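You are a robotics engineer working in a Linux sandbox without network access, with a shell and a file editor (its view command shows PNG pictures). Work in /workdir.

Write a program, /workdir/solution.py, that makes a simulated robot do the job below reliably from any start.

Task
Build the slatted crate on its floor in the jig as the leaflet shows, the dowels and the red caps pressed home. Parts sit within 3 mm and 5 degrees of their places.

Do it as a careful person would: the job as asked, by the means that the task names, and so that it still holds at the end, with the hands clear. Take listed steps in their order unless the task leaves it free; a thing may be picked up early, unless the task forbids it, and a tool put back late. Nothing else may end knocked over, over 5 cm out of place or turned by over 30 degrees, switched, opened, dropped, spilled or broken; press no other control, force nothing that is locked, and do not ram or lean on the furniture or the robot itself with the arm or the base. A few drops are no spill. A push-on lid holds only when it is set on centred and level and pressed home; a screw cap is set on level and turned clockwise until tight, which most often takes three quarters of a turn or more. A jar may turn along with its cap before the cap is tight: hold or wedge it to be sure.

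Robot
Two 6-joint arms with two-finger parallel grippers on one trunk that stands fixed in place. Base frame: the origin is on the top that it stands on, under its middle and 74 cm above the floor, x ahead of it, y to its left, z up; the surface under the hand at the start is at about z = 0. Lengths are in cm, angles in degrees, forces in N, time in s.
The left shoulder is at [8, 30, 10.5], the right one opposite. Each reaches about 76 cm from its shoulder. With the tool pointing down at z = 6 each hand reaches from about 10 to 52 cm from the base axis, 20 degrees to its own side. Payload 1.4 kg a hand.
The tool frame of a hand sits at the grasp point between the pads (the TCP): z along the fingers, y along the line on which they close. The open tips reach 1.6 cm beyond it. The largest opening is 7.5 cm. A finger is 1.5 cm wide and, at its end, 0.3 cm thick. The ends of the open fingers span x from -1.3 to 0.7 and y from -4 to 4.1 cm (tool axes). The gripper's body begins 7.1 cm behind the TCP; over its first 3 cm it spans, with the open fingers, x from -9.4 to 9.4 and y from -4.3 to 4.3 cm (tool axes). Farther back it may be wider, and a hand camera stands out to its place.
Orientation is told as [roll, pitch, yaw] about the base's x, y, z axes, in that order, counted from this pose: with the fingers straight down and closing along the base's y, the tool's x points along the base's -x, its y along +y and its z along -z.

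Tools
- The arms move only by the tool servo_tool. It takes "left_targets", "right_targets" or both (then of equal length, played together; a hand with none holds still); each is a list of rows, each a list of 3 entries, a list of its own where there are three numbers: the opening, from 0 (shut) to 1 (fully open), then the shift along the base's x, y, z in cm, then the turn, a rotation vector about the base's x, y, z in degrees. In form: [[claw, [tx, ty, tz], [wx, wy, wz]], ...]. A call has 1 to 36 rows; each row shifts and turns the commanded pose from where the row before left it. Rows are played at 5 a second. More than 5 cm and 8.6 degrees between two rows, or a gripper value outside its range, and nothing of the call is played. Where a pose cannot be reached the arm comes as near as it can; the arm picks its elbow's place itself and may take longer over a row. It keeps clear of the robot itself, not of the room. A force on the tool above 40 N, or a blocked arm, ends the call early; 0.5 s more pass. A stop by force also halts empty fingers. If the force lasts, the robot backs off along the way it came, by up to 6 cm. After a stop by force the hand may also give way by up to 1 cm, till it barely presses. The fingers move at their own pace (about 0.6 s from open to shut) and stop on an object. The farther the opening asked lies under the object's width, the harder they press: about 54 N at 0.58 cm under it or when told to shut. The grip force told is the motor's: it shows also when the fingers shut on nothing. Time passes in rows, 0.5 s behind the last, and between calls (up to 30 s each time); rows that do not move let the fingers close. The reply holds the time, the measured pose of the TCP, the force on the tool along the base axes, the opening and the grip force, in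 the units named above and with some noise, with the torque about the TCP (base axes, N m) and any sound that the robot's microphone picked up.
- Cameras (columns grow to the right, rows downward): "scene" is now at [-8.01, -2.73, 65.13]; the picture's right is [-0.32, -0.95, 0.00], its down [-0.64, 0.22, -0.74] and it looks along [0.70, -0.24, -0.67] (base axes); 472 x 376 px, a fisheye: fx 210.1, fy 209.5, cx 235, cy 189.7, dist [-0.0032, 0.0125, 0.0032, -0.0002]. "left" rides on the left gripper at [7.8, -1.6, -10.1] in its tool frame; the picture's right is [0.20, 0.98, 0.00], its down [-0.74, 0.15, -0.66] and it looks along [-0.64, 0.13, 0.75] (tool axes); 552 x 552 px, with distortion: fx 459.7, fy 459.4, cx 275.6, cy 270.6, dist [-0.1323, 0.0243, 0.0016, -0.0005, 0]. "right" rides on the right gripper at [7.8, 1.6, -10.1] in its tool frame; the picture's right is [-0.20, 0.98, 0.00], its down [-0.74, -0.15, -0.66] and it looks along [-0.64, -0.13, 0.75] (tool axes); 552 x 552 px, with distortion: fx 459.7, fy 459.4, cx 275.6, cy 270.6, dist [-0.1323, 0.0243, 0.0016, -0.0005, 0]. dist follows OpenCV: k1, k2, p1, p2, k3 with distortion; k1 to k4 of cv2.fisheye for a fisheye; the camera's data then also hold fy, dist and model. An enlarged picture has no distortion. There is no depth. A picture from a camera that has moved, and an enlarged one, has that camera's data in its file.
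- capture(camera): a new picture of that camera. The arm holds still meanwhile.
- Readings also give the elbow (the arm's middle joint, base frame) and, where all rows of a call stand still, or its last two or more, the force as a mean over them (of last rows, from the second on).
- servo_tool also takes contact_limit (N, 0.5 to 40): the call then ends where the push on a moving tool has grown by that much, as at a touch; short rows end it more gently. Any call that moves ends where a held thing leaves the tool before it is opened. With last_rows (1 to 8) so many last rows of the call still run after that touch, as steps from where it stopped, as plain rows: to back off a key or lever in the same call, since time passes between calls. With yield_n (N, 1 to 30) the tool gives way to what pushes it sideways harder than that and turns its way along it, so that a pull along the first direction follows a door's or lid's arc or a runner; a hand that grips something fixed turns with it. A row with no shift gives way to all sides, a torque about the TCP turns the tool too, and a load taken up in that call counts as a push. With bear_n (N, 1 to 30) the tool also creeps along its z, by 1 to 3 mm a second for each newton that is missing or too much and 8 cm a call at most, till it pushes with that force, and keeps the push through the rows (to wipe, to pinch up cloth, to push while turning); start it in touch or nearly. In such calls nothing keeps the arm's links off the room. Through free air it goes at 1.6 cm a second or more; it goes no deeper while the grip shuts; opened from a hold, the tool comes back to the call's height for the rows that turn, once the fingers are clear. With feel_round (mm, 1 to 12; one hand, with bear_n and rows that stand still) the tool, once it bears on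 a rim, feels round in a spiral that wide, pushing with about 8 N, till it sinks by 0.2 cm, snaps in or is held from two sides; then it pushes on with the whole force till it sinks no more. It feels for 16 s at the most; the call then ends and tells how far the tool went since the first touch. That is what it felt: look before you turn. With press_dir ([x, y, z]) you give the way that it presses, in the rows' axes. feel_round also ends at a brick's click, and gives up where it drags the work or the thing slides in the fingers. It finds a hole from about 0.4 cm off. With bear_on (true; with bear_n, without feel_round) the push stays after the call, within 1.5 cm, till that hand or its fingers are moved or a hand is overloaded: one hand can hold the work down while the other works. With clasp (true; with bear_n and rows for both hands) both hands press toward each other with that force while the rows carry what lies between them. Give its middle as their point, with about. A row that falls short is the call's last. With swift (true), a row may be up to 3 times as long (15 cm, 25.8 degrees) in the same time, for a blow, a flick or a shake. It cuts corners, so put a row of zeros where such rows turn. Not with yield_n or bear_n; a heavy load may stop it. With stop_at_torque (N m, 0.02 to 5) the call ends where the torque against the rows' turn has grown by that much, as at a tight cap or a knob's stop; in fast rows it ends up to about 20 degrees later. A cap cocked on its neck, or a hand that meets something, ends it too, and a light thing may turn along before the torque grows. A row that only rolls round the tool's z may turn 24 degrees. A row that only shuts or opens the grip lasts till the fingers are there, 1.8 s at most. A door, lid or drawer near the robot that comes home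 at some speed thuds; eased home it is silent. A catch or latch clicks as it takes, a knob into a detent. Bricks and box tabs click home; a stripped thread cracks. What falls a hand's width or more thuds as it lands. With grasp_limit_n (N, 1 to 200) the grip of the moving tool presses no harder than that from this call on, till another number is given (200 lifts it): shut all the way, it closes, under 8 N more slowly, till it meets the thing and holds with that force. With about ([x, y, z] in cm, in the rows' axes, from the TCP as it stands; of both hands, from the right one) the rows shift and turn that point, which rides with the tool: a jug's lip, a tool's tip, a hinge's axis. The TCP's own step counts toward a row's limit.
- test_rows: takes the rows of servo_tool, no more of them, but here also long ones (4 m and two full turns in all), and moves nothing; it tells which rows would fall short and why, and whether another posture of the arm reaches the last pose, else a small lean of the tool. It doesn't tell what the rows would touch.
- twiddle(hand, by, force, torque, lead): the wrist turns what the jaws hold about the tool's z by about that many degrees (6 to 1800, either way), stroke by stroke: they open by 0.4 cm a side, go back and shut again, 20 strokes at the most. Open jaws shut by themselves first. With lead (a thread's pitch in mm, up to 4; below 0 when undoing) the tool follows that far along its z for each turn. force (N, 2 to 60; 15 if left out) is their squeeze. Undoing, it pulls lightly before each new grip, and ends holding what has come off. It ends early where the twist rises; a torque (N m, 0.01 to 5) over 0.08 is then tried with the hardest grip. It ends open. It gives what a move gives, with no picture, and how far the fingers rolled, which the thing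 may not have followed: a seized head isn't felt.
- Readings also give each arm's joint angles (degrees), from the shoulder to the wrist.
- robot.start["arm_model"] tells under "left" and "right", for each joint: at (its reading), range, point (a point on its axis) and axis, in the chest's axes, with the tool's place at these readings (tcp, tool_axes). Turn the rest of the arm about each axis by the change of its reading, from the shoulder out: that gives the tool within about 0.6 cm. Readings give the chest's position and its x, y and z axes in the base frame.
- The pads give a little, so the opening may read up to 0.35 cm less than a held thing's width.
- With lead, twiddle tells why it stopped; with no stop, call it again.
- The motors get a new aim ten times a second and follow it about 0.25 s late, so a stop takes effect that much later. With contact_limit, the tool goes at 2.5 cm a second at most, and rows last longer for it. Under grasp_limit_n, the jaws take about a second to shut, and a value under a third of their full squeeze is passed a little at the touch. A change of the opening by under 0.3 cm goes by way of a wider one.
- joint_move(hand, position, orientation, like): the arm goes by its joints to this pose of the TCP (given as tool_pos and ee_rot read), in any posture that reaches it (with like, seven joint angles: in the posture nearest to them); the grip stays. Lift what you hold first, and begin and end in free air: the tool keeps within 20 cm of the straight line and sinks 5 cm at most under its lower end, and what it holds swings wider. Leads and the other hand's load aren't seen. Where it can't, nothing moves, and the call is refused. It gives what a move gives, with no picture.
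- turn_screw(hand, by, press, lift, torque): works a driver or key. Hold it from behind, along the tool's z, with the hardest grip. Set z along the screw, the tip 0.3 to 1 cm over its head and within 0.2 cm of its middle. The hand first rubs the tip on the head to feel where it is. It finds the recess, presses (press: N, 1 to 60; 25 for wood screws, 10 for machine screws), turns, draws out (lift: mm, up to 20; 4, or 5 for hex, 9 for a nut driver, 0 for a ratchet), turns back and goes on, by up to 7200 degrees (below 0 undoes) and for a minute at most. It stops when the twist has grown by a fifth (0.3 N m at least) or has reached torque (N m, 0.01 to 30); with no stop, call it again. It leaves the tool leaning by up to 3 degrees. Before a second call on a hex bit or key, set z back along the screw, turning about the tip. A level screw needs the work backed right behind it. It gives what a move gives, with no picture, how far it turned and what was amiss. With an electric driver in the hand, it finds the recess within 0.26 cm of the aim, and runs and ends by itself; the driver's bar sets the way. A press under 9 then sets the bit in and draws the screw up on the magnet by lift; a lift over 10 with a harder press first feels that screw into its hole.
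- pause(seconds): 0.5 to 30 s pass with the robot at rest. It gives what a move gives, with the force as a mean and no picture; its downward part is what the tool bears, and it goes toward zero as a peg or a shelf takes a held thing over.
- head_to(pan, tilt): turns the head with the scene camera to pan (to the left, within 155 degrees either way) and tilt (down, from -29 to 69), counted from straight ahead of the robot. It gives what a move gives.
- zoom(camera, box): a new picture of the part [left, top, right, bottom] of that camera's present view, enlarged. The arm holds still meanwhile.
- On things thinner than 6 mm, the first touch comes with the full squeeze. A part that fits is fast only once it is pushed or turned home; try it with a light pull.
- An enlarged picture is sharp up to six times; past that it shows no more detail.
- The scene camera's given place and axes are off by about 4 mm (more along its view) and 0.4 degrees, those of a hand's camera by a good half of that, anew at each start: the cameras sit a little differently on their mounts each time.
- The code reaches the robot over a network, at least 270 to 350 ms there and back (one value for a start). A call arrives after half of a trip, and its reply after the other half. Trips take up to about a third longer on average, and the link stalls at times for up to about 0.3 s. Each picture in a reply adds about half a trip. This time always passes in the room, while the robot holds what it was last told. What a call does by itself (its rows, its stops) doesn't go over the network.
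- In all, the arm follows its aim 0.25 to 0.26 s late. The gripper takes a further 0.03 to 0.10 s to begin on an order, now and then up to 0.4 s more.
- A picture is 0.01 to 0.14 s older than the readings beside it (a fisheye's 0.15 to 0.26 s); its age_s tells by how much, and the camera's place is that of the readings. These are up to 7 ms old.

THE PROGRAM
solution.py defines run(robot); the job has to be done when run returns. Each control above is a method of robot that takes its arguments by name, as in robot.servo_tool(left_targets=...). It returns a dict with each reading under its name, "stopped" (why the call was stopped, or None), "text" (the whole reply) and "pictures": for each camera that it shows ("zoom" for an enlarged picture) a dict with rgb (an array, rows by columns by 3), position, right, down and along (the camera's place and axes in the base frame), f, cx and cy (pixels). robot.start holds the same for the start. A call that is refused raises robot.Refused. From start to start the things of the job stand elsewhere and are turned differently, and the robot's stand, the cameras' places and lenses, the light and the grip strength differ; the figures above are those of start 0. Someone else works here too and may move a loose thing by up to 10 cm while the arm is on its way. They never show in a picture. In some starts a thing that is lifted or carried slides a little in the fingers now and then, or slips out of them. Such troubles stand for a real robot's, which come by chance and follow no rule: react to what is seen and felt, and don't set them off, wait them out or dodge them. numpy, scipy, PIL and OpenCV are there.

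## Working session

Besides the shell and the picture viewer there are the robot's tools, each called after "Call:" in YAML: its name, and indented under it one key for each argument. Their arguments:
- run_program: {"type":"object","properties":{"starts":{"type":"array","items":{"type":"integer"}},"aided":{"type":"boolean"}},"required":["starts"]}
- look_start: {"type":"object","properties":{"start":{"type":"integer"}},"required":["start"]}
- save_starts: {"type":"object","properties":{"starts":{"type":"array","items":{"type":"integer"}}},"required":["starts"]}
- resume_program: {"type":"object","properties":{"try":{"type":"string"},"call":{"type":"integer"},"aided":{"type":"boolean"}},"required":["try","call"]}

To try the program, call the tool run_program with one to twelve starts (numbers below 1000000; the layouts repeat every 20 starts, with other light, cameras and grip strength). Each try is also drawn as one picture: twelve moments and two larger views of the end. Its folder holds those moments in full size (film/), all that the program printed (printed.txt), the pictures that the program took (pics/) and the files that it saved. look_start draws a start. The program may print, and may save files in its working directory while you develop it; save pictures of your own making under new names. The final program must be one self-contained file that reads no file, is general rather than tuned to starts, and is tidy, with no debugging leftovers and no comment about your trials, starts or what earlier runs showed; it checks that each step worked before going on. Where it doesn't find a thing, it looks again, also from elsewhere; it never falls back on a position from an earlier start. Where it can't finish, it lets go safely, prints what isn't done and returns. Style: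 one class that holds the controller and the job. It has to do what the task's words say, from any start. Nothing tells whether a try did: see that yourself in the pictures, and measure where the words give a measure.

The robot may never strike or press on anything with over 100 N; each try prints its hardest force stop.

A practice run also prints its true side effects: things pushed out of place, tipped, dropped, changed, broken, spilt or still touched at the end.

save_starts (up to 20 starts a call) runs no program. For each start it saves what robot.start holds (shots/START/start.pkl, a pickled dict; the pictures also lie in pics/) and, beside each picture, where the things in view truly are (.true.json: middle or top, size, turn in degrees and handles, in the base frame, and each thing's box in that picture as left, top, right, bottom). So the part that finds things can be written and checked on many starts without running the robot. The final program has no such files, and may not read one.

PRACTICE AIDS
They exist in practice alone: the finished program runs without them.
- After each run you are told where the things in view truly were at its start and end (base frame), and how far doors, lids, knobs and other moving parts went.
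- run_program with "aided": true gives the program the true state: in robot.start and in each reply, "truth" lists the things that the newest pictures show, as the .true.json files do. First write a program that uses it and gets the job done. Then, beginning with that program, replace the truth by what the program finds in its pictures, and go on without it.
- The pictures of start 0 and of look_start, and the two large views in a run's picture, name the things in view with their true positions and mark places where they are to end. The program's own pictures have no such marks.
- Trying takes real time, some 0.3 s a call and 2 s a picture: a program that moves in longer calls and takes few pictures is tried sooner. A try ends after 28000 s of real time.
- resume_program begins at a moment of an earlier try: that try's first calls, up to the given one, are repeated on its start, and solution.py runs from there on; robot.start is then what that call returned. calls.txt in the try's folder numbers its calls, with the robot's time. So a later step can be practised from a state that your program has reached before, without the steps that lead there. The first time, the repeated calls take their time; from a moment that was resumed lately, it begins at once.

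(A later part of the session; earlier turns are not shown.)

View /workdir/v/a.png

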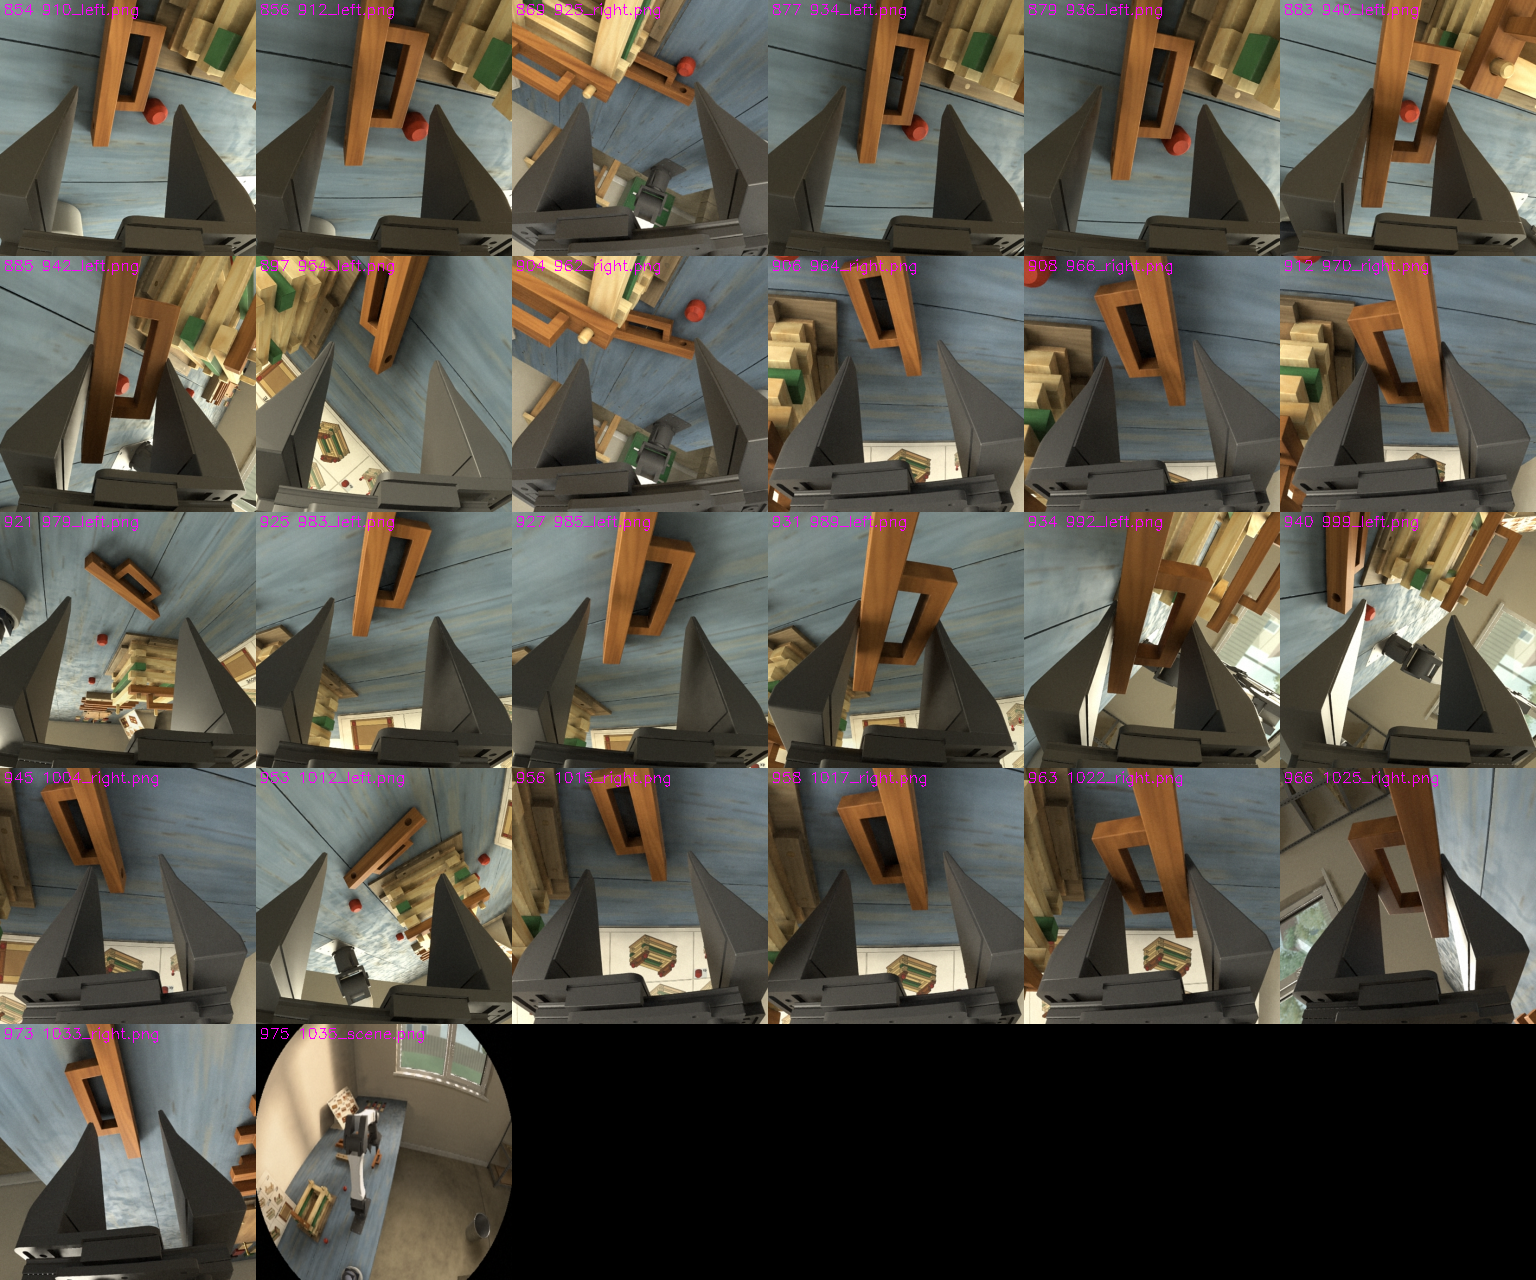

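```bash
cd /workdir && cmp solution.py final_040.py && diff -r src src_040 && wc -l solution.py src/* && cat src/k_model.py
```

```text
  2796 solution.py
   353 src/a_geo.py
   138 src/b_parts.py
   163 src/c_vis.py
   300 src/d_map.py
   160 src/e_grips.py
   298 src/k_model.py
   209 src/l_move.py
   279 src/m_look.py
   381 src/n_handle.py
   167 src/o_mend.py
   367 src/p_job.py
    93 src/z_dev.py
  5704 total

# ---------------------------------------------------------------- the controller and the job

FOOT_TILT = -1.0 * DEG
OFFSET_SPREAD = np.array([0.45, 0.4, 0.5, 2.6, 1.5, 2.7]) * DEG
SAG = np.array([0, 0.012, 0.0, 0.033, 0.06, 0.07]) * DEG          # per cm of the hand's lever
SAG_SPREAD = np.array([0, 0.006, 0.008, 0.02, 0.025, 0.08]) * DEG
BACKLASH = np.array([-0.16, -0.02, 0, 0, -0.09, -0.04]) * DEG
WOBBLE_SPREAD = np.array([0.09, 0.04, 0.05, 0.09, 0.09, 0.09]) * DEG
LEAST_STEP = np.array([0.04, 0.05, 0.06, 0.08, 0.1, 0.13]) * DEG
COMMAND_SPREAD = np.repeat([0.1, 0.2 * DEG], 3)
JOINT_REACH = np.array([40, 40, 35, 25, 20, 14])                  # about how far each joint swings things
PARKED = np.array([-110, 26, 40, 76, 90, 0]) * DEG
TURNED_IN = np.array([39, 29, 41, 76, 90, 0]) * DEG
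CALIBRATION_POSES = [(40, 30, 22, 0, 18), (60, 24, 20, 55, 8), (20, 22, 20, 70, 10),
                     (-5, 20, 20, -75, 5), (10, 33, 21, -45, 22), (-45, 17, 20, 10, -3)]
DETOURS = np.array([[0, -5, 0, 0, 0, 0], [0, -12, 0, 0, 0, 0], [0, -25, 0, 0, 0, 0], [0, -10, 8, 0, 0, 0],
                    [0, -25, 15, 0, 0, 0], [0, -6, -10, 5, 0, 0], [0, -15, -25, 10, 0, 0]]) * DEG
UNCHARTED = balls_at(np.r_[lattice((12, -90, 10), (60, 90, 10), 4), lattice((54, -90, 14), (54, 90, 30), 4)], 3.0)
APPROACHES = [(0, 6.5, 0), (0, 5, 0), (1.5, 5.5, 6), (3, 5, 0), (2, 5, 12), (5, 3, 0), (0, 3.5, 0), (4, 4, 8)]
LOST = 4                                                          # so many pictures in a row miss a lost part
LEAN = 0.26                                                       # a cap farther off than this is set right
TRIES = 8
SETBACKS = (RuntimeError, ValueError, TypeError, LookupError)
HOVER, BITE, RAISED = 0.27, 0.46, 1.25                            # over and past a mouth; a bar's far end over its own
ASIDES = np.r_[np.zeros((2, 3)), 0.13 * circle(4)]                # where a part is tried round a mouth


class CrateBuilder:
    def __init__(self, robot):
        self.robot = robot
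        self.reading = robot.start
        self.state, self.covariance = np.zeros(0), np.zeros((0, 0))
        self.frames = []
        self.arms = {hand: self.new_arm(hand) for hand in SIDE}
        self.parked_balls = {hand: own_balls(link_poses(arm.told, PARKED)) for hand, arm in self.arms.items()}
        self.head = self.new_frame(None, np.eye(4), 0, 0)
        self.head.wide_view = make_view(robot.start["pictures"]["scene"])
        self.head.camera = self.new_frame(self.head, np.eye(4), (0.3, 0.3, 0.5), 0.45 * DEG)
        self.things, self.lost = [], []
        self.floor = None
        self.fixtures = [block((-99, -199, -9), (99, 199, -0.6))]
        self.furniture = stand_balls()
        self.clutter = UNCHARTED
        self.unsafe = None
        self.album, self.chart = [], new_chart()
        self.cache = {}
        self.todo, self.dowels = leaflet(), {}
        self.attempt, self.snapped = None, False
        self.chance = np.random.default_rng(0)

    # ------------------------------------------------------------ the model of the scene

    def new_state(self, spread, mean=0.0):
        at = slice(len(self.state), len(self.state) + len(spread))
        self.state = np.r_[self.state, mean + np.zeros(len(spread))]
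        self.covariance = np.pad(self.covariance, (0, len(spread)))
        self.covariance[at, at] = np.diag(np.square(spread))
        return at

    def new_frame(self, parent, T, shift, angle):
        frame = Record(at=self.new_state(np.zeros(6)), parent=parent, T=T.copy(), hand=None, table=None)
        self.loosen(frame, shift, angle)
        self.frames.append(frame)
        return frame

    def new_arm(self, hand):
        """An arm as it truly stands; under `told` it is as its motors take it to be."""
        start, told = self.told_pose(hand), Record(hand=hand, parent=Record(T=pose(p=FOOT[hand])), offset=0)
        foot = self.new_frame(None, hinge(1, FOOT_TILT, FOOT[hand]), (2, 1, 0.5), (0.25 * DEG, 0.45 * DEG, 0))
        arm = Record(hand=hand, told=told, parent=foot, q=joints_for(told, start), sense=np.zeros(6), command=start,
                     opening=FULL_GAP, gap=FULL_GAP, offset=np.zeros(6), load=None, width=0.0,
                     doubts=0, shunned=[])
        arm.at = self.new_state(np.r_[OFFSET_SPREAD, SAG_SPREAD, np.full(6, 0.04 * DEG), WOBBLE_SPREAD],
                                np.r_[np.zeros(6), SAG, BACKLASH, np.zeros(6)])
        arm.camera = self.new_frame(arm, CAMERA_MOUNT[hand], (0.15, 0.15, 0.3), 0.22 * DEG)
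        self.pin(arm, None, start, 0.15, 10.0)
        return arm

    def new_thing(self, kind, T, shift, angle, parent=None):
        thing = self.new_frame(parent, T, shift, angle)
        thing.shape, thing.sightings, thing.missed = SHAPES[kind], 0, 0
        thing.fitted, thing.place, thing.sockets = False, None, {}
        self.things.append(thing)
        return thing

    def forget(self, thing):
        self.things = [other for other in self.things if other is not thing]
        self.frames = [frame for frame in self.frames if frame is not thing]
        if thing.at.stop == len(self.state):
            rest = slice(thing.at.start)
            self.state, self.covariance = self.state[rest], self.covariance[rest, rest]

    @contextmanager
    def supposing(self):
        """What is entered in the model meanwhile is taken back afterwards."""
        kept = self.state.copy(), self.covariance.copy(), list(self.frames), list(self.things)
        poses = [frame.T for frame in self.frames]
        try:
            yield
        finally:
            self.state, self.covariance, self.frames, self.things = kept
            for frame, T in zip(self.frames, poses):
                frame.T = T

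    def loosen(self, frame, shift, angle, anew=False, axes=np.eye(3), pivot=ORIGIN):
        """Admits that a frame may have moved this much; anew, it forgets what was known of it."""
        if anew:
            self.covariance[frame.at], self.covariance[:, frame.at] = 0, 0
        root = twist_map(pose(axes, pivot)) * np.r_[shift * np.ones(3), angle * np.ones(3)]
        self.covariance[frame.at, frame.at] += root @ root.T

    def attach(self, thing, parent, T, shift, angle):
        """From now on the thing rides with this parent, from the pose T in the base frame."""
        thing.parent, thing.T = parent, inverse(self.where(parent)) @ T
        self.loosen(thing, shift, angle, anew=True, axes=T[:3, :3].T)

    def error_map(self, arm, q, sense):
        """How an arm's part of the state adds to its joint readings."""
        links = link_poses(arm, q)
        weight = levers(arm, links, carry(links[6], (-3, 0, -10)))
        return np.c_[np.eye(6), np.diag(weight), np.diag(sense), np.eye(6)]

    def true_joints(self, arm):
        return arm.q + self.error_map(arm, arm.q, arm.sense) @ self.state[arm.at]

    def where(self, frame):
        """The pose of a thing, a camera or an arm's tool in the base frame."""
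        if frame is None:
            return np.eye(4)
        if frame.hand:
            return tool_pose(frame, self.true_joints(frame))
        return self.where(frame.parent) @ frame.T

    def sensitivity(self, frame):
        """How that pose moves with each number of the state."""
        W = np.zeros((6, len(self.state)))
        while frame is not None:
            if frame.hand:
                twists = joint_twists(frame, link_poses(frame, self.true_joints(frame)))
                W[:, frame.at] = twists @ self.error_map(frame, frame.q, frame.sense)
            else:
                W[:, frame.at] = twist_map(self.where(frame))
            frame = frame.parent
        return W

    def relation(self, frame, origin):
        """A frame's pose as seen from another, its sensitivity to the state, and its covariance."""
        T = self.where(frame)
        H = twist_map(inverse(T)) @ (self.sensitivity(frame) - self.sensitivity(origin))
        return inverse(self.where(origin)) @ T, H, H @ self.covariance @ H.T

    def correct(self, fit, H):
        basis, triangle = np.linalg.qr(fit.rows)
        spread = triangle @ H @ self.covariance
        gain = np.linalg.solve(spread @ (triangle @ H).T + np.eye(len(spread)), spread).T
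        self.state += gain @ (basis.T @ fit.target)
        self.covariance -= gain @ spread
        self.covariance = (self.covariance + self.covariance.T) / 2
        for frame in self.frames:
            frame.T = frame.T @ small(self.state[frame.at])
            self.state[frame.at] = 0

    def pin(self, frame, origin, T, shift, angle):
        """Corrects the model by a frame's pose T as seen from another, known within this shift and angle."""
        Y, H, _ = self.relation(frame, origin)
        rows = np.diag(1 / np.r_[shift * np.ones(3), angle * np.ones(3)])
        self.correct(Record(rows=rows, target=rows @ as_step(inverse(Y) @ T)), H)

    def tie(self, thing, point, dowel):
        """Corrects the model by a dowel running through this point of a thing."""
        Y, H, _ = self.relation(thing, dowel)
        rows = Y[:2, :3] @ np.c_[np.eye(3), np.cross(point, np.eye(3))] / HOLE_PLAY
        self.correct(Record(rows=rows, target=-carry(Y, point)[:2] / HOLE_PLAY), H)

    def note_joints(self, arm, q):
        """Takes new joint readings; the farther the arm went, the less its last wobble tells.

        `sense` tells where each motor stands within its gear's play, from -1 to 1.
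        """
        play = np.maximum(-self.state[arm.at][12:18], 0.06 * DEG)
        sense = np.clip(arm.sense + (q - arm.q) / play, -1, 1)
        keep = math.exp(-size(q - arm.q) / (25 * DEG))
        wobble = slice(arm.at.stop - 6, arm.at.stop)
        self.state[wobble] *= keep
        self.covariance[wobble] *= keep
        self.covariance[:, wobble] *= keep
        shaken = 0.2 * np.minimum(play, size(q - arm.q)) * (1 + np.abs(sense - arm.sense) / 2)
        self.covariance[wobble, wobble] += np.diag((1 - keep ** 2) * WOBBLE_SPREAD ** 2 + shaken ** 2)
        arm.q, arm.sense = q, sense
        arm.offset = self.true_joints(arm) - q

    def told_pose(self, hand):
        R = Rotation.from_euler("xyz", self.reading[hand + "_ee_rot"], degrees=True).as_matrix()
        return pose(R, self.reading[hand + "_tool_pos"]) @ POINT_DOWN

    def robot_screen(self, camera):
        """The arms as a solid, grown enough to cover all that they may hide from this camera."""
        pieces = []
        for hand, arm in self.arms.items():
            links = body_poses(arm, self.true_joints(arm))
            hand_solid = placed(gripper(hand, round(arm.gap, 1)).solid, links[6])
            if camera is arm.camera:
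                pieces += [grown(hand_solid[:-2], 0.12), grown(arm_solid(links), 0.8)]
            else:
                pieces += [grown(hand_solid, 0.25), grown(arm_solid(links), 0.8)]
        return np.concatenate(pieces)

    def attend(self, view):
        """Turns to a picture, and frees what was worked out from the last one."""
        if view.camera is self.head.camera:
            self.head.T = view.told
        if view.cache is not self.cache:
            self.cache.clear()
            self.cache = view.cache

    def solids(self, margin, *without):
        things = [placed(thing.shape.solid, self.where(thing)) for thing in self.things
                  if not any(thing is other for other in without)]
        return grown(np.concatenate(things + self.fixtures), margin)

    def sight(self, view, thing, need=0.25):
        """Corrects the model by what a picture shows of a thing.

        Returns the fit if it was seen, False if it is missing, None if the picture can't tell.
        """
        self.attend(view)
        Y, H, covariance = self.relation(thing, view.camera)
        if not in_frame(view, pixels(view, carry(Y, thing.shape.balls[::5, :3]))).any():
            return None
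        screen = placed(np.r_[view.screen, self.solids(0.11, thing)], inverse(self.where(view.camera)))

        def marks_at(Y):
            eye = inverse(Y)[:3, 3]
            marks = shown_marks(view, Y, outline(thing.shape, eye, view.focal[0]), screen)
            return marks[~hidden(thing.shape.solid, eye, marks[:, :3], -0.03)] if thing.shape.edges else marks

        fit = fit_outline(view, Y, covariance, marks_at)
        if fit is None:
            return None
        seen = fit.support > need + 2 / len(fit.marks) and fit.surprise < 30
        seen = seen and (thing.fitted or ends_agree(thing.shape, fit))
        if seen:
            self.correct(fit, H)
            self.update_view(view)
        view.fits.append((thing, Y, Record(step=fit.step, marks=fit.marks[:, :3].astype(np.float16), hits=fit.hits.astype(np.float16), support=fit.support, surprise=fit.surprise), seen))  #DEV
        in_hand = thing.parent is view.camera.parent
        return fit if seen else False if len(fit.marks) > 28 or in_hand else None

    def adopt_likeliest(self, thing, views, suppose, hurdles):
        """Adopts that supposition under which the pictures show a thing best, over its hurdle; True if they do."""
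        def worth(supposition):
            suppose(supposition)
            fits = [self.sight(view, thing, hurdles[supposition]) for view in views]
            return sum((fit.hits - hurdles[supposition]).sum() for fit in fits if fit)

        worths = {}
        for supposition in hurdles:
            with self.supposing():
                worths[supposition] = worth(supposition) - 50 * hurdles[supposition]
        self.say("  likeliest", [(key, round(worths[key])) for key in sorted(worths, key=worths.get)[:-6:-1]])  #DEV
        return worth(max(worths, key=worths.get)) > 4

    def update_view(self, view):
        T = self.where(view.camera)
        if view.camera.parent.hand:
            view.screen = placed(view.screen, T @ inverse(view.T))
        view.T = T

    def register(self, view):
        """Places a camera roughly, by all things in its picture at once. False if they don't fit."""
        self.attend(view)
        Y, H, covariance = self.relation(self.floor, view.camera)

        def marks_at(Y):
            lines = []
            for thing in self.things:
                T = inverse(self.floor.T) @ self.where(thing)
                lines += [np.c_[carry(T, line[:, :3]), line[:, 3:] @ T[:3, :3].T]
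                          for line in outline(thing.shape, inverse(Y @ T)[:3, 3], view.focal[0])]
            return shown_marks(view, Y, lines, placed(view.screen, inverse(view.T)))

        fit = fit_outline(view, Y, covariance, marks_at)
        if fit is None or fit.support < 0.5 or len(fit.marks) < 80:
            return False
        self.correct(Record(rows=fit.rows / 12, target=fit.target / 12), H)
        self.update_view(view)
        return True

    def sight_fingers(self, view, arm):
        """Places a hand's camera by the tips of its open fingers."""
        Y, H, covariance = self.relation(arm, arm.camera)
        fit = fit_outline(view, Y, covariance, lambda Y: shown_marks(view, Y, finger_outline(), view.screen[:0]))
        if fit.support > 0.4:
            self.correct(fit, H)
            view.T = self.where(view.camera)
            view.screen = self.robot_screen(view.camera)
```

```bash
cd /workdir && cat src/p_job.py
```

```text
    # ------------------------------------------------------------ fitting the parts
    # A place takes one kind of part at its sockets. The part meets the work at the level `mouth` and ends at `level`.

    def on_floor(self, point):
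        return carry(self.floor.T, point)

    def mouth(self, socket):
        """Where the next part meets the work at a socket: at the top of its dowel, if it has one."""
        if socket in self.dowels:
            return carry(self.where(self.dowels[socket]), DOWEL_LENGTH * EZ)
        return self.on_floor(SOCKETS[socket])

    def seat(self, place, part=None):
        """The pose in which a part ends in a place; of those that are alike, the one nearest to how it is turned."""
        shape, T = SHAPES[place.kind], self.where(part)
        points = self.on_floor(SOCKETS[place.sockets] + place.level * EZ)
        if shape.reach:
            return bar_pose(shape, *points, math.copysign(1, (points[0] - points[1]) @ T[:3, 0]))
        return upright(T, points[0])

    def off_seat(self, place, part):
        """How far each corner of a part is from where it is to end."""
        return carry(self.where(part) - self.seat(place, part), part.shape.hull)

    def is_started(self, place, part):
        """Whether a part is past the mouths of a place."""
        return (np.abs(self.off_seat(place, part)).max(0) < (0.8, 0.8, place.mouth - place.level - 0.2)).all()

    def sockets_by_end(self, place, part):
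        along = carry(inverse(self.where(part)), self.on_floor(SOCKETS[place.sockets]))[:, 0]
        return dict(zip(np.copysign(1, along), place.sockets))

    def assign(self, place, part):
        place.part, part.place, part.fitted, part.pressed = part, place, True, False
        if place.kind == "dowel":
            self.dowels[place.sockets[0]] = part
        else:
            part.sockets = self.sockets_by_end(place, part)

    def unassign(self, part):
        self.attach(part, None, self.where(part), 0.1, DEG)
        self.dowels = {socket: dowel for socket, dowel in self.dowels.items() if dowel is not part}
        part.place.part, part.fitted, part.sockets = None, False, {}

    def disturb(self, sockets, lean):
        """After a touch the floor may have shifted, and the dowels, these most, lean otherwise with all on them."""
        self.loosen(self.floor, (0.03, 0.03, 0), (0, 0, 0.15 * DEG))
        for socket, dowel in self.dowels.items():
            if dowel.parent is self.floor:
                self.loosen(dowel, 0, (EX + EY) * (lean if socket in sockets else lean / 2))
        for part in self.things:
            if part.sockets and part.parent is self.floor:
                self.loosen(part, (0.3, 0.3, 0), (0, 0, 2 * DEG))
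            for end, socket in part.sockets.items():
                self.tie(part, end * part.shape.reach * EX, self.dowels[socket])

    def watch(self, arm):
        """Sees the load and the work under it with every camera that is in place."""
        load = arm.load
        if load.sockets:
            self.disturb(load.sockets.values(), 0.8 * DEG)
        own = self.study(self.check_load(arm), load)
        views = self.outside_views(arm)
        seen = [self.sight(self.study(view, load), load, 0.35) for view in views]
        self.say("    v load", [fit and round(fit.support, 2) for fit in seen])  #DEV
        if best_support(seen) < 0.5:
            self.find_in_hand(arm, views + [own])

    def bring(self, arm, goal, points):
        """Carries the load to a pose over its goal, which it returns; the other hand comes to watch these points."""
        track = self.plan_place(arm, arm.load.shape, inverse(arm.load.T), goal, self.obstacles(), 0.4)[1]
        self.study(self.scene_view(self.on_floor(6 * EZ), 16))
        self.carry_to(arm, track)
        around = (points[:, None] + lattice((-1.2, -1.2, -2.5), (1.2, 1.2, 2.5), 2.5)).reshape(-1, 3)
        self.post(self.arms[OTHER[arm.hand]], around, (24, 30, 37, 46), (12, 22, 34), heading(points.mean(0) + 9 * EX))
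        self.loosen_load(arm, 0.1, DEG)
        self.watch(arm)
        return track[0]

    def line_up(self, arm, wanted, point):
        """Steers and watches in turn until the load has the pose wanted(), with most care for one point of it."""
        load, slant = arm.load, (0.9 if arm.load.shape.reach > 8 else 1.3) * DEG
        for attempt in range(6):
            step = as_step(inverse(self.where(load)) @ wanted())
            if size(step[:3]) > 0.6 or size(step[3:]) > slant:
                self.glide(arm, wanted() @ inverse(load.T), 0.5)
            self.settle(arm, carry(load.T, point), carry(wanted(), point))
            self.say("  settled", (carry(self.where(load), point) - carry(wanted(), point)) * 10)  #DEV
            self.watch(arm)
            miss = carry(self.where(load), point) - carry(wanted(), point)
            tilt = turn_vector((inverse(self.where(load)) @ wanted())[:3, :3])
            self.say("  line_up", miss * 10, tilt / DEG)  #DEV
            if max(size(miss * [1, 1, 0.4]) / 0.15, size(tilt) / (1.3 * slant)) < 1 + attempt / 6:
                self.settle(arm, carry(load.T, point), carry(wanted(), point), 0.055)
                return
        raise RuntimeError(f"the {load.shape.label} won't line up")

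    def feed(self, arm, point, target):
        """Feeds a point of the load down to a target just below; True if nothing held it back."""
        grasped, aim = carry(arm.load.T, point), target
        for _ in range(3):
            self.nudge(arm, grasped, aim, 0)
            behind = (carry(self.where(arm), grasped) - target)[2]
            self.say("  feed", (carry(self.where(arm), grasped) - target) * 10, self.reading[arm.hand + "_wrist_force"])  #DEV
            if behind < 0.15 or self.reading[arm.hand + "_wrist_force"][2] > 9:
                break
            aim = aim - min(behind, 0.2) * EZ
        return behind < 0.16

    def insert(self, arm, socket, point, posed):
        """Gets a point of the load past the mouth at a socket; posed(p) is the load's pose with that point at p."""
        load = arm.load
        depths = [BITE, CAP_DEPTH - SNAP_TRAVEL - 0.05] if load.shape.name == "cap" else [BITE]
        for aside in ASIDES:
            self.line_up(arm, lambda: posed(self.mouth(socket) + aside + HOVER * EZ), point)
            free = all(self.feed(arm, point, self.mouth(socket) + aside - depth * EZ) for depth in depths)
            self.disturb([socket], 0.5 * DEG)
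            self.loosen_load(arm, 0.04, 1.5 * DEG)
            if load.sockets or not free:
                self.watch(arm)
            else:
                self.study(self.check_load(arm), load)
            if free and self.has_entered(load, point, socket):
                return
            here = carry(self.where(load), point)
            self.nudge(arm, carry(load.T, point), np.r_[here[:2], self.mouth(socket)[2] + HOVER + 0.1], 0)
            self.disturb([socket], DEG)
            self.loosen_load(arm, 0.1, 2 * DEG)
            self.watch(arm)
        raise RuntimeError(f"the {load.shape.label} won't go in")

    def has_entered(self, part, point, socket):
        miss = carry(self.where(part), point) - self.mouth(socket)
        self.say("  entered", socket, miss * 10)  #DEV
        return miss[2] < -0.21 and size(miss[:2]) < 0.6

    def thread(self, arm, place, roll):
        """Gets the tops of two dowels into the holes of the held bar, one end after the other."""
        bar, sockets = arm.load, self.sockets_by_end(place, arm.load)

        def hole(end):
            return np.array([end * bar.shape.reach, 0, -SLAT_THICK / 2])

        def tilted(end, p, rise):
            return bar_pose(bar.shape, p, self.mouth(sockets[-end]) + rise * EZ, end, roll)

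        def ease(end):
            q = joints_for(arm, tilted(end, self.mouth(sockets[end]) + HOVER * EZ, RAISED) @ inverse(bar.T))
            return -9 if q is None else min(joint_room(arm, q), 6 * DEG) - carry(bar.T, hole(end))[0] * 1e-4

        first = max(sockets, key=ease)
        for end, rise in ((first, RAISED), (-first, -BITE - 0.1)):
            self.insert(arm, sockets[end], hole(end), lambda p: tilted(end, p, rise))
            bar.sockets[end] = sockets[end]
        if not self.has_entered(bar, hole(first), sockets[first]):
            raise RuntimeError(f"the {bar.shape.label} came off its first dowel")

    def deliver(self, place):
        """Fetches a part and gets it started in its place; returns the arm that holds it.

        The holes' play lets a bar be started a little rolled, where the wrist is near its stop.
        """
        shape, depth = SHAPES[place.kind], place.mouth - place.level
        rolls = (0, -2.5, 2.5, -4.5, 4.5, -6.5, 6.5) if shape.reach else (0,)
        goal = [((roll / 2.7) ** 2, descent(T @ hinge(0, roll * DEG), depth + 1.2, max(depth - 2, 0.15)))
                for T in alike(shape, self.seat(place)) for roll in rolls]
        arm = self.fetch(place.kind, goal)
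        T = self.bring(arm, goal, self.on_floor(SOCKETS[place.sockets] + place.mouth * EZ))
        if shape.reach:
            self.thread(arm, place, math.asin(T[2, 1]))
        else:
            self.insert(arm, place.sockets[0], ORIGIN, lambda p: upright(self.where(arm.load), p))
        self.assign(place, arm.load)
        return arm

    def let_down(self, arm):
        """Sets two dowels upright by the bar on them, and lowers it as far as there is room for the hand."""
        bar, balls = arm.load, self.obstacles()
        rise = max(min(self.off_seat(bar.place, bar)[:, 2].mean(), bar.place.mouth - bar.place.level - 1), 0.1)
        seated = self.seat(bar.place, bar) @ inverse(bar.T)
        self.glide(arm, shifted(seated, rise * EZ), 0.3, learn=0)
        while rise > 0.5 and self.posture(arm, shifted(seated, (rise - 0.5) * EZ), (2.4, 3.4), balls, 0.4) is not None:
            rise -= 0.5
        self.glide(arm, shifted(seated, rise * EZ), 0.6, learn=0)
        self.say("  let down", round(rise, 1), (self.where(arm) - shifted(seated, rise * EZ))[:3, 3] * 10, self.reading[arm.hand + "_wrist_force"])  #DEV

    def press(self, arm):
        """Slides the load down, then pushes harder and harder, each joint giving its share, until it snaps in."""
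        way = self.off_seat(arm.load.place, arm.load)[:, 2].mean() - SNAP_TRAVEL - 0.05
        if way > 0.15:
            self.glide(arm, shifted(self.where(arm), -way * EZ), 0.25, learn=0)
        start, links = arm.q, link_poses(arm.told, arm.q)
        lever = levers(arm, links, links[6][:3, 3])
        sinking = joints_for(arm.told, shifted(links[6], -0.1 * EZ)) - start
        rest, lag = start, FRICTION_LAG * np.clip(sinking / (0.1 * DEG), -1, 1)
        for force in (12, 17, 21, 25, 29, 33, 37):
            self.play(arm, [tool_pose(arm.told, rest + lag + force * lever / STIFFNESS)])
            sunk = links[6][2, 3] - tool_pose(arm.told, arm.q)[2, 3]
            rest = start + sinking * sunk / 0.1
            self.say("  press", force, self.snapped, round(way, 2), (tool_pose(arm.told, arm.q) - links[6])[:3, 3] * 10, self.reading[arm.hand + "_wrist_force"])  #DEV
            arm.load.pressed = force > 30
            if self.snapped or sunk > 1.5:
                break
        self.play(arm, [tool_pose(arm.told, rest)])

    def set_upright(self, arm):
        """Swings a dowel about its foot, by itself or by its cap, until it stands upright."""
        part = arm.load
        self.disturb(part.place.sockets, DEG * len(part.sockets))
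        self.loosen_load(arm, 0.15, 2 * DEG)
        self.watch(arm)
        foot = self.on_floor(SOCKETS[part.place.sockets[0]] - DOWEL_DEPTH * EZ)
        grasped = carry(part.T, carry(inverse(part.T), EZ) * EZ)
        stem = carry(self.where(arm), grasped) - foot
        self.say("  upright", stem[:2] * 10)  #DEV
        if size(stem[:2]) > 0.1:
            swing = pose(turn(np.cross(unit(stem), EZ)), foot)
            self.glide(arm, swing @ shifted(self.where(arm), -foot), 0.3, learn=0)
        self.settle(arm, grasped, foot + size(stem) * EZ, 0.07)

    def leave(self, arm):
        """Lets go of a fitted part, which is then expected in its seat, and takes the hand away."""
        part, place = arm.load, arm.load.place
        rise = 0 if self.snapped or part.shape.reach else max(self.off_seat(place, part)[:, 2].mean(), SNAP_TRAVEL)
        parent, T = self.floor, self.seat(place, part)
        if place.kind == "cap":
            parent = self.dowels[place.sockets[0]]
            T = self.where(parent) @ pose(p=(DOWEL_LENGTH - CAP_DEPTH) * EZ)
        self.release(arm, parent, shifted(T, rise * EZ), (0.03, 0.03, 0.25 if rise else 0.02), 0.002)
        self.withdraw(arm)
        self.disturb(place.sockets, 1.3 * DEG)

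    def drive_home(self, arm, regripped=False):
        """Takes the fitted load to its seat and lets go; a first hold that is too slanted is no good for pressing."""
        if arm.load.shape.reach:
            self.let_down(arm)
        else:
            if regripped or abs(math.asin(-self.where(arm)[2, 0]) - PRESS_PITCH) < 13 * DEG:
                self.press(arm)
            self.set_upright(arm)
        self.leave(arm)

    def regrip(self, part):
        plan = self.plan_fetch([part])
        if plan is None:
            raise RuntimeError(f"the {part.shape.label} can't be reached in its place")
        return self.pick(plan)

    def is_home(self, place):
        """Whether a part that was let go was heard to snap in, or is seen down in its seat after any due press."""
        part = place.part
        views = [self.study(self.scene_view(self.on_floor(6 * EZ), 16), part)]
        views += [self.study(self.hand_view(arm), part) for arm in self.arms.values() if not self.is_parked(arm)]
        seen = [self.sight(view, part, 0.3) for view in views]
        there = best_support(seen) > (0.6 if place.kind == "cap" else 0)
        if part.shape.reach and (False in seen or best_support(seen) < 0.5):
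            there = self.find_on_dowels(part, views)
        off = self.off_seat(place, part)
        self.say("  home", [fit and round(fit.support, 2) for fit in seen], off.min(0) * 10, off.max(0) * 10)  #DEV
        if not (self.snapped or there and self.is_started(place, part)):
            self.unassign(part)
            part.missed = 0 if there else LOST
            raise RuntimeError(f"the {part.shape.label} isn't in its place")
        leeway = 0.35 if part.shape.reach else 0.12 if part.pressed and any(seen) else -np.inf
        if not (self.snapped or off[:, 2].max() < leeway):
            return False
        level = np.array([0.002, 0.002, 1]) if part.shape.reach else 1
        self.pin(part, self.floor, inverse(self.floor.T) @ self.seat(place, part), (9, 9, 0.02), level)
        return True

    def find_on_dowels(self, bar, views):
        """Finds by these pictures how high each end of a bar hangs on its dowel; False if they don't show it."""
        seat, reach = self.seat(bar.place, bar), bar.shape.reach

        def suppose(rises):
            T = shifted(seat, np.mean(rises) * EZ) @ hinge(1, (rises[0] - rises[1]) / (2 * reach))
            self.attach(bar, self.floor, T, 0.2, 1.5 * DEG)
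            self.loosen(bar, 0, 4 * DEG * EX)

        pairs = itertools.product(np.arange(0, bar.place.mouth - bar.place.level + 0.7, 0.7), repeat=2)
        hurdles = {rises: 0.33 if any(rises) else 0.25 for rises in pairs if np.ptp(rises) < reach / 2.2}
        return self.adopt_likeliest(bar, views, suppose, hurdles)

    def fit(self, place):
        """Fits a part in its place, or goes on from where a setback left that."""
        if any(arm.shunned for arm in self.arms.values()):
            self.check_crate()
        self.find_lost(place)
        if place.part is None:
            self.drive_home(self.deliver(place))
        if not self.is_home(place):
            self.drive_home(self.regrip(place.part), regripped=True)
            if not self.is_home(place):
                raise RuntimeError(f"the {place.part.shape.label} won't go home")

    def square_up(self):
        """Sees from two sides that the crate stands upright; if not, sets it right by the cap that is farthest off."""
        tops = self.on_floor(SOCKETS + DOWEL_TOP * EZ)
        for arm in self.nearest_arms(tops.mean(0)):
            if self.post(arm, np.r_[tops, self.on_floor(SOCKETS)], (28, 35, 44), (30, 45, 60), 0.0):
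                self.study(self.hand_view(arm))
        self.study(self.scene_view(self.on_floor(6 * EZ), 16))
        caps = [part for part in self.things if part.shape.name == "cap" and part.fitted]
        leans = [size(self.off_seat(cap.place, cap).mean(0)[:2]) for cap in caps]
        self.say("  square", *(self.off_seat(cap.place, cap).mean(0) * 10 for cap in caps))  #DEV
        if max(leans) > LEAN:
            arm = self.regrip(caps[np.argmax(leans)])
            self.set_upright(arm)
            self.leave(arm)
            raise RuntimeError("the crate leant")

    # ------------------------------------------------------------ the job

    def persist(self, step, *arguments):
        """Takes a step. After a setback it frees the hands and tries again, shunning the posture that it was in."""
        for arm in self.arms.values():
            arm.shunned = []
        for attempt in range(TRIES):
            try:
                if attempt:
                    self.free_hands()
                return step(*arguments)
            except SETBACKS as setback:
                self.setback(setback)  #DEV
                print(f"Setback: {setback}.")
                if self.attempt:
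                    self.attempt[0].shunned.append(self.attempt[1])
                self.attempt = None
                if attempt == TRIES - 1:
                    raise

    def assemble(self):
        """Follows the leaflet. The dowels farthest from the arm by the rack come first."""
        for dowel in self.loose("dowel")[:1]:
            foot = FOOT[self.nearest_arms(self.where(dowel)[:3, 3])[0].hand]
            self.todo.sort(key=lambda place: (place.kind == "dowel") * -size(self.seat(place)[:3, 3] - foot))
        while self.todo:
            with suppress(*SETBACKS):
                self.persist(self.rake_out)
            self.snapped = False
            self.persist(self.fit, self.todo[0])
            self.todo.pop(0)
        self.persist(self.square_up)

    def stand_back(self):
        """Puts down what a hand still holds, and parks both arms."""
        self.free_hands()
        self.set_down_loads()
        for arm in self.arms.values():
            self.park(arm)

    def build(self):
        try:
            self.survey()
            self.assemble()
            print("The crate is built.")
        except Exception as setback:
            left = [SHAPES[place.kind].label for place in self.todo] or ["squaring the crate up"]
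            print(f"Stopped because {setback}. Not done: {', '.join(left)}.")
        try:
            self.persist(self.stand_back)
        except Exception as setback:
            print(f"Not done: taking the hands clear, because {setback}.")


def run(robot):
    CrateBuilder(robot).build()
```

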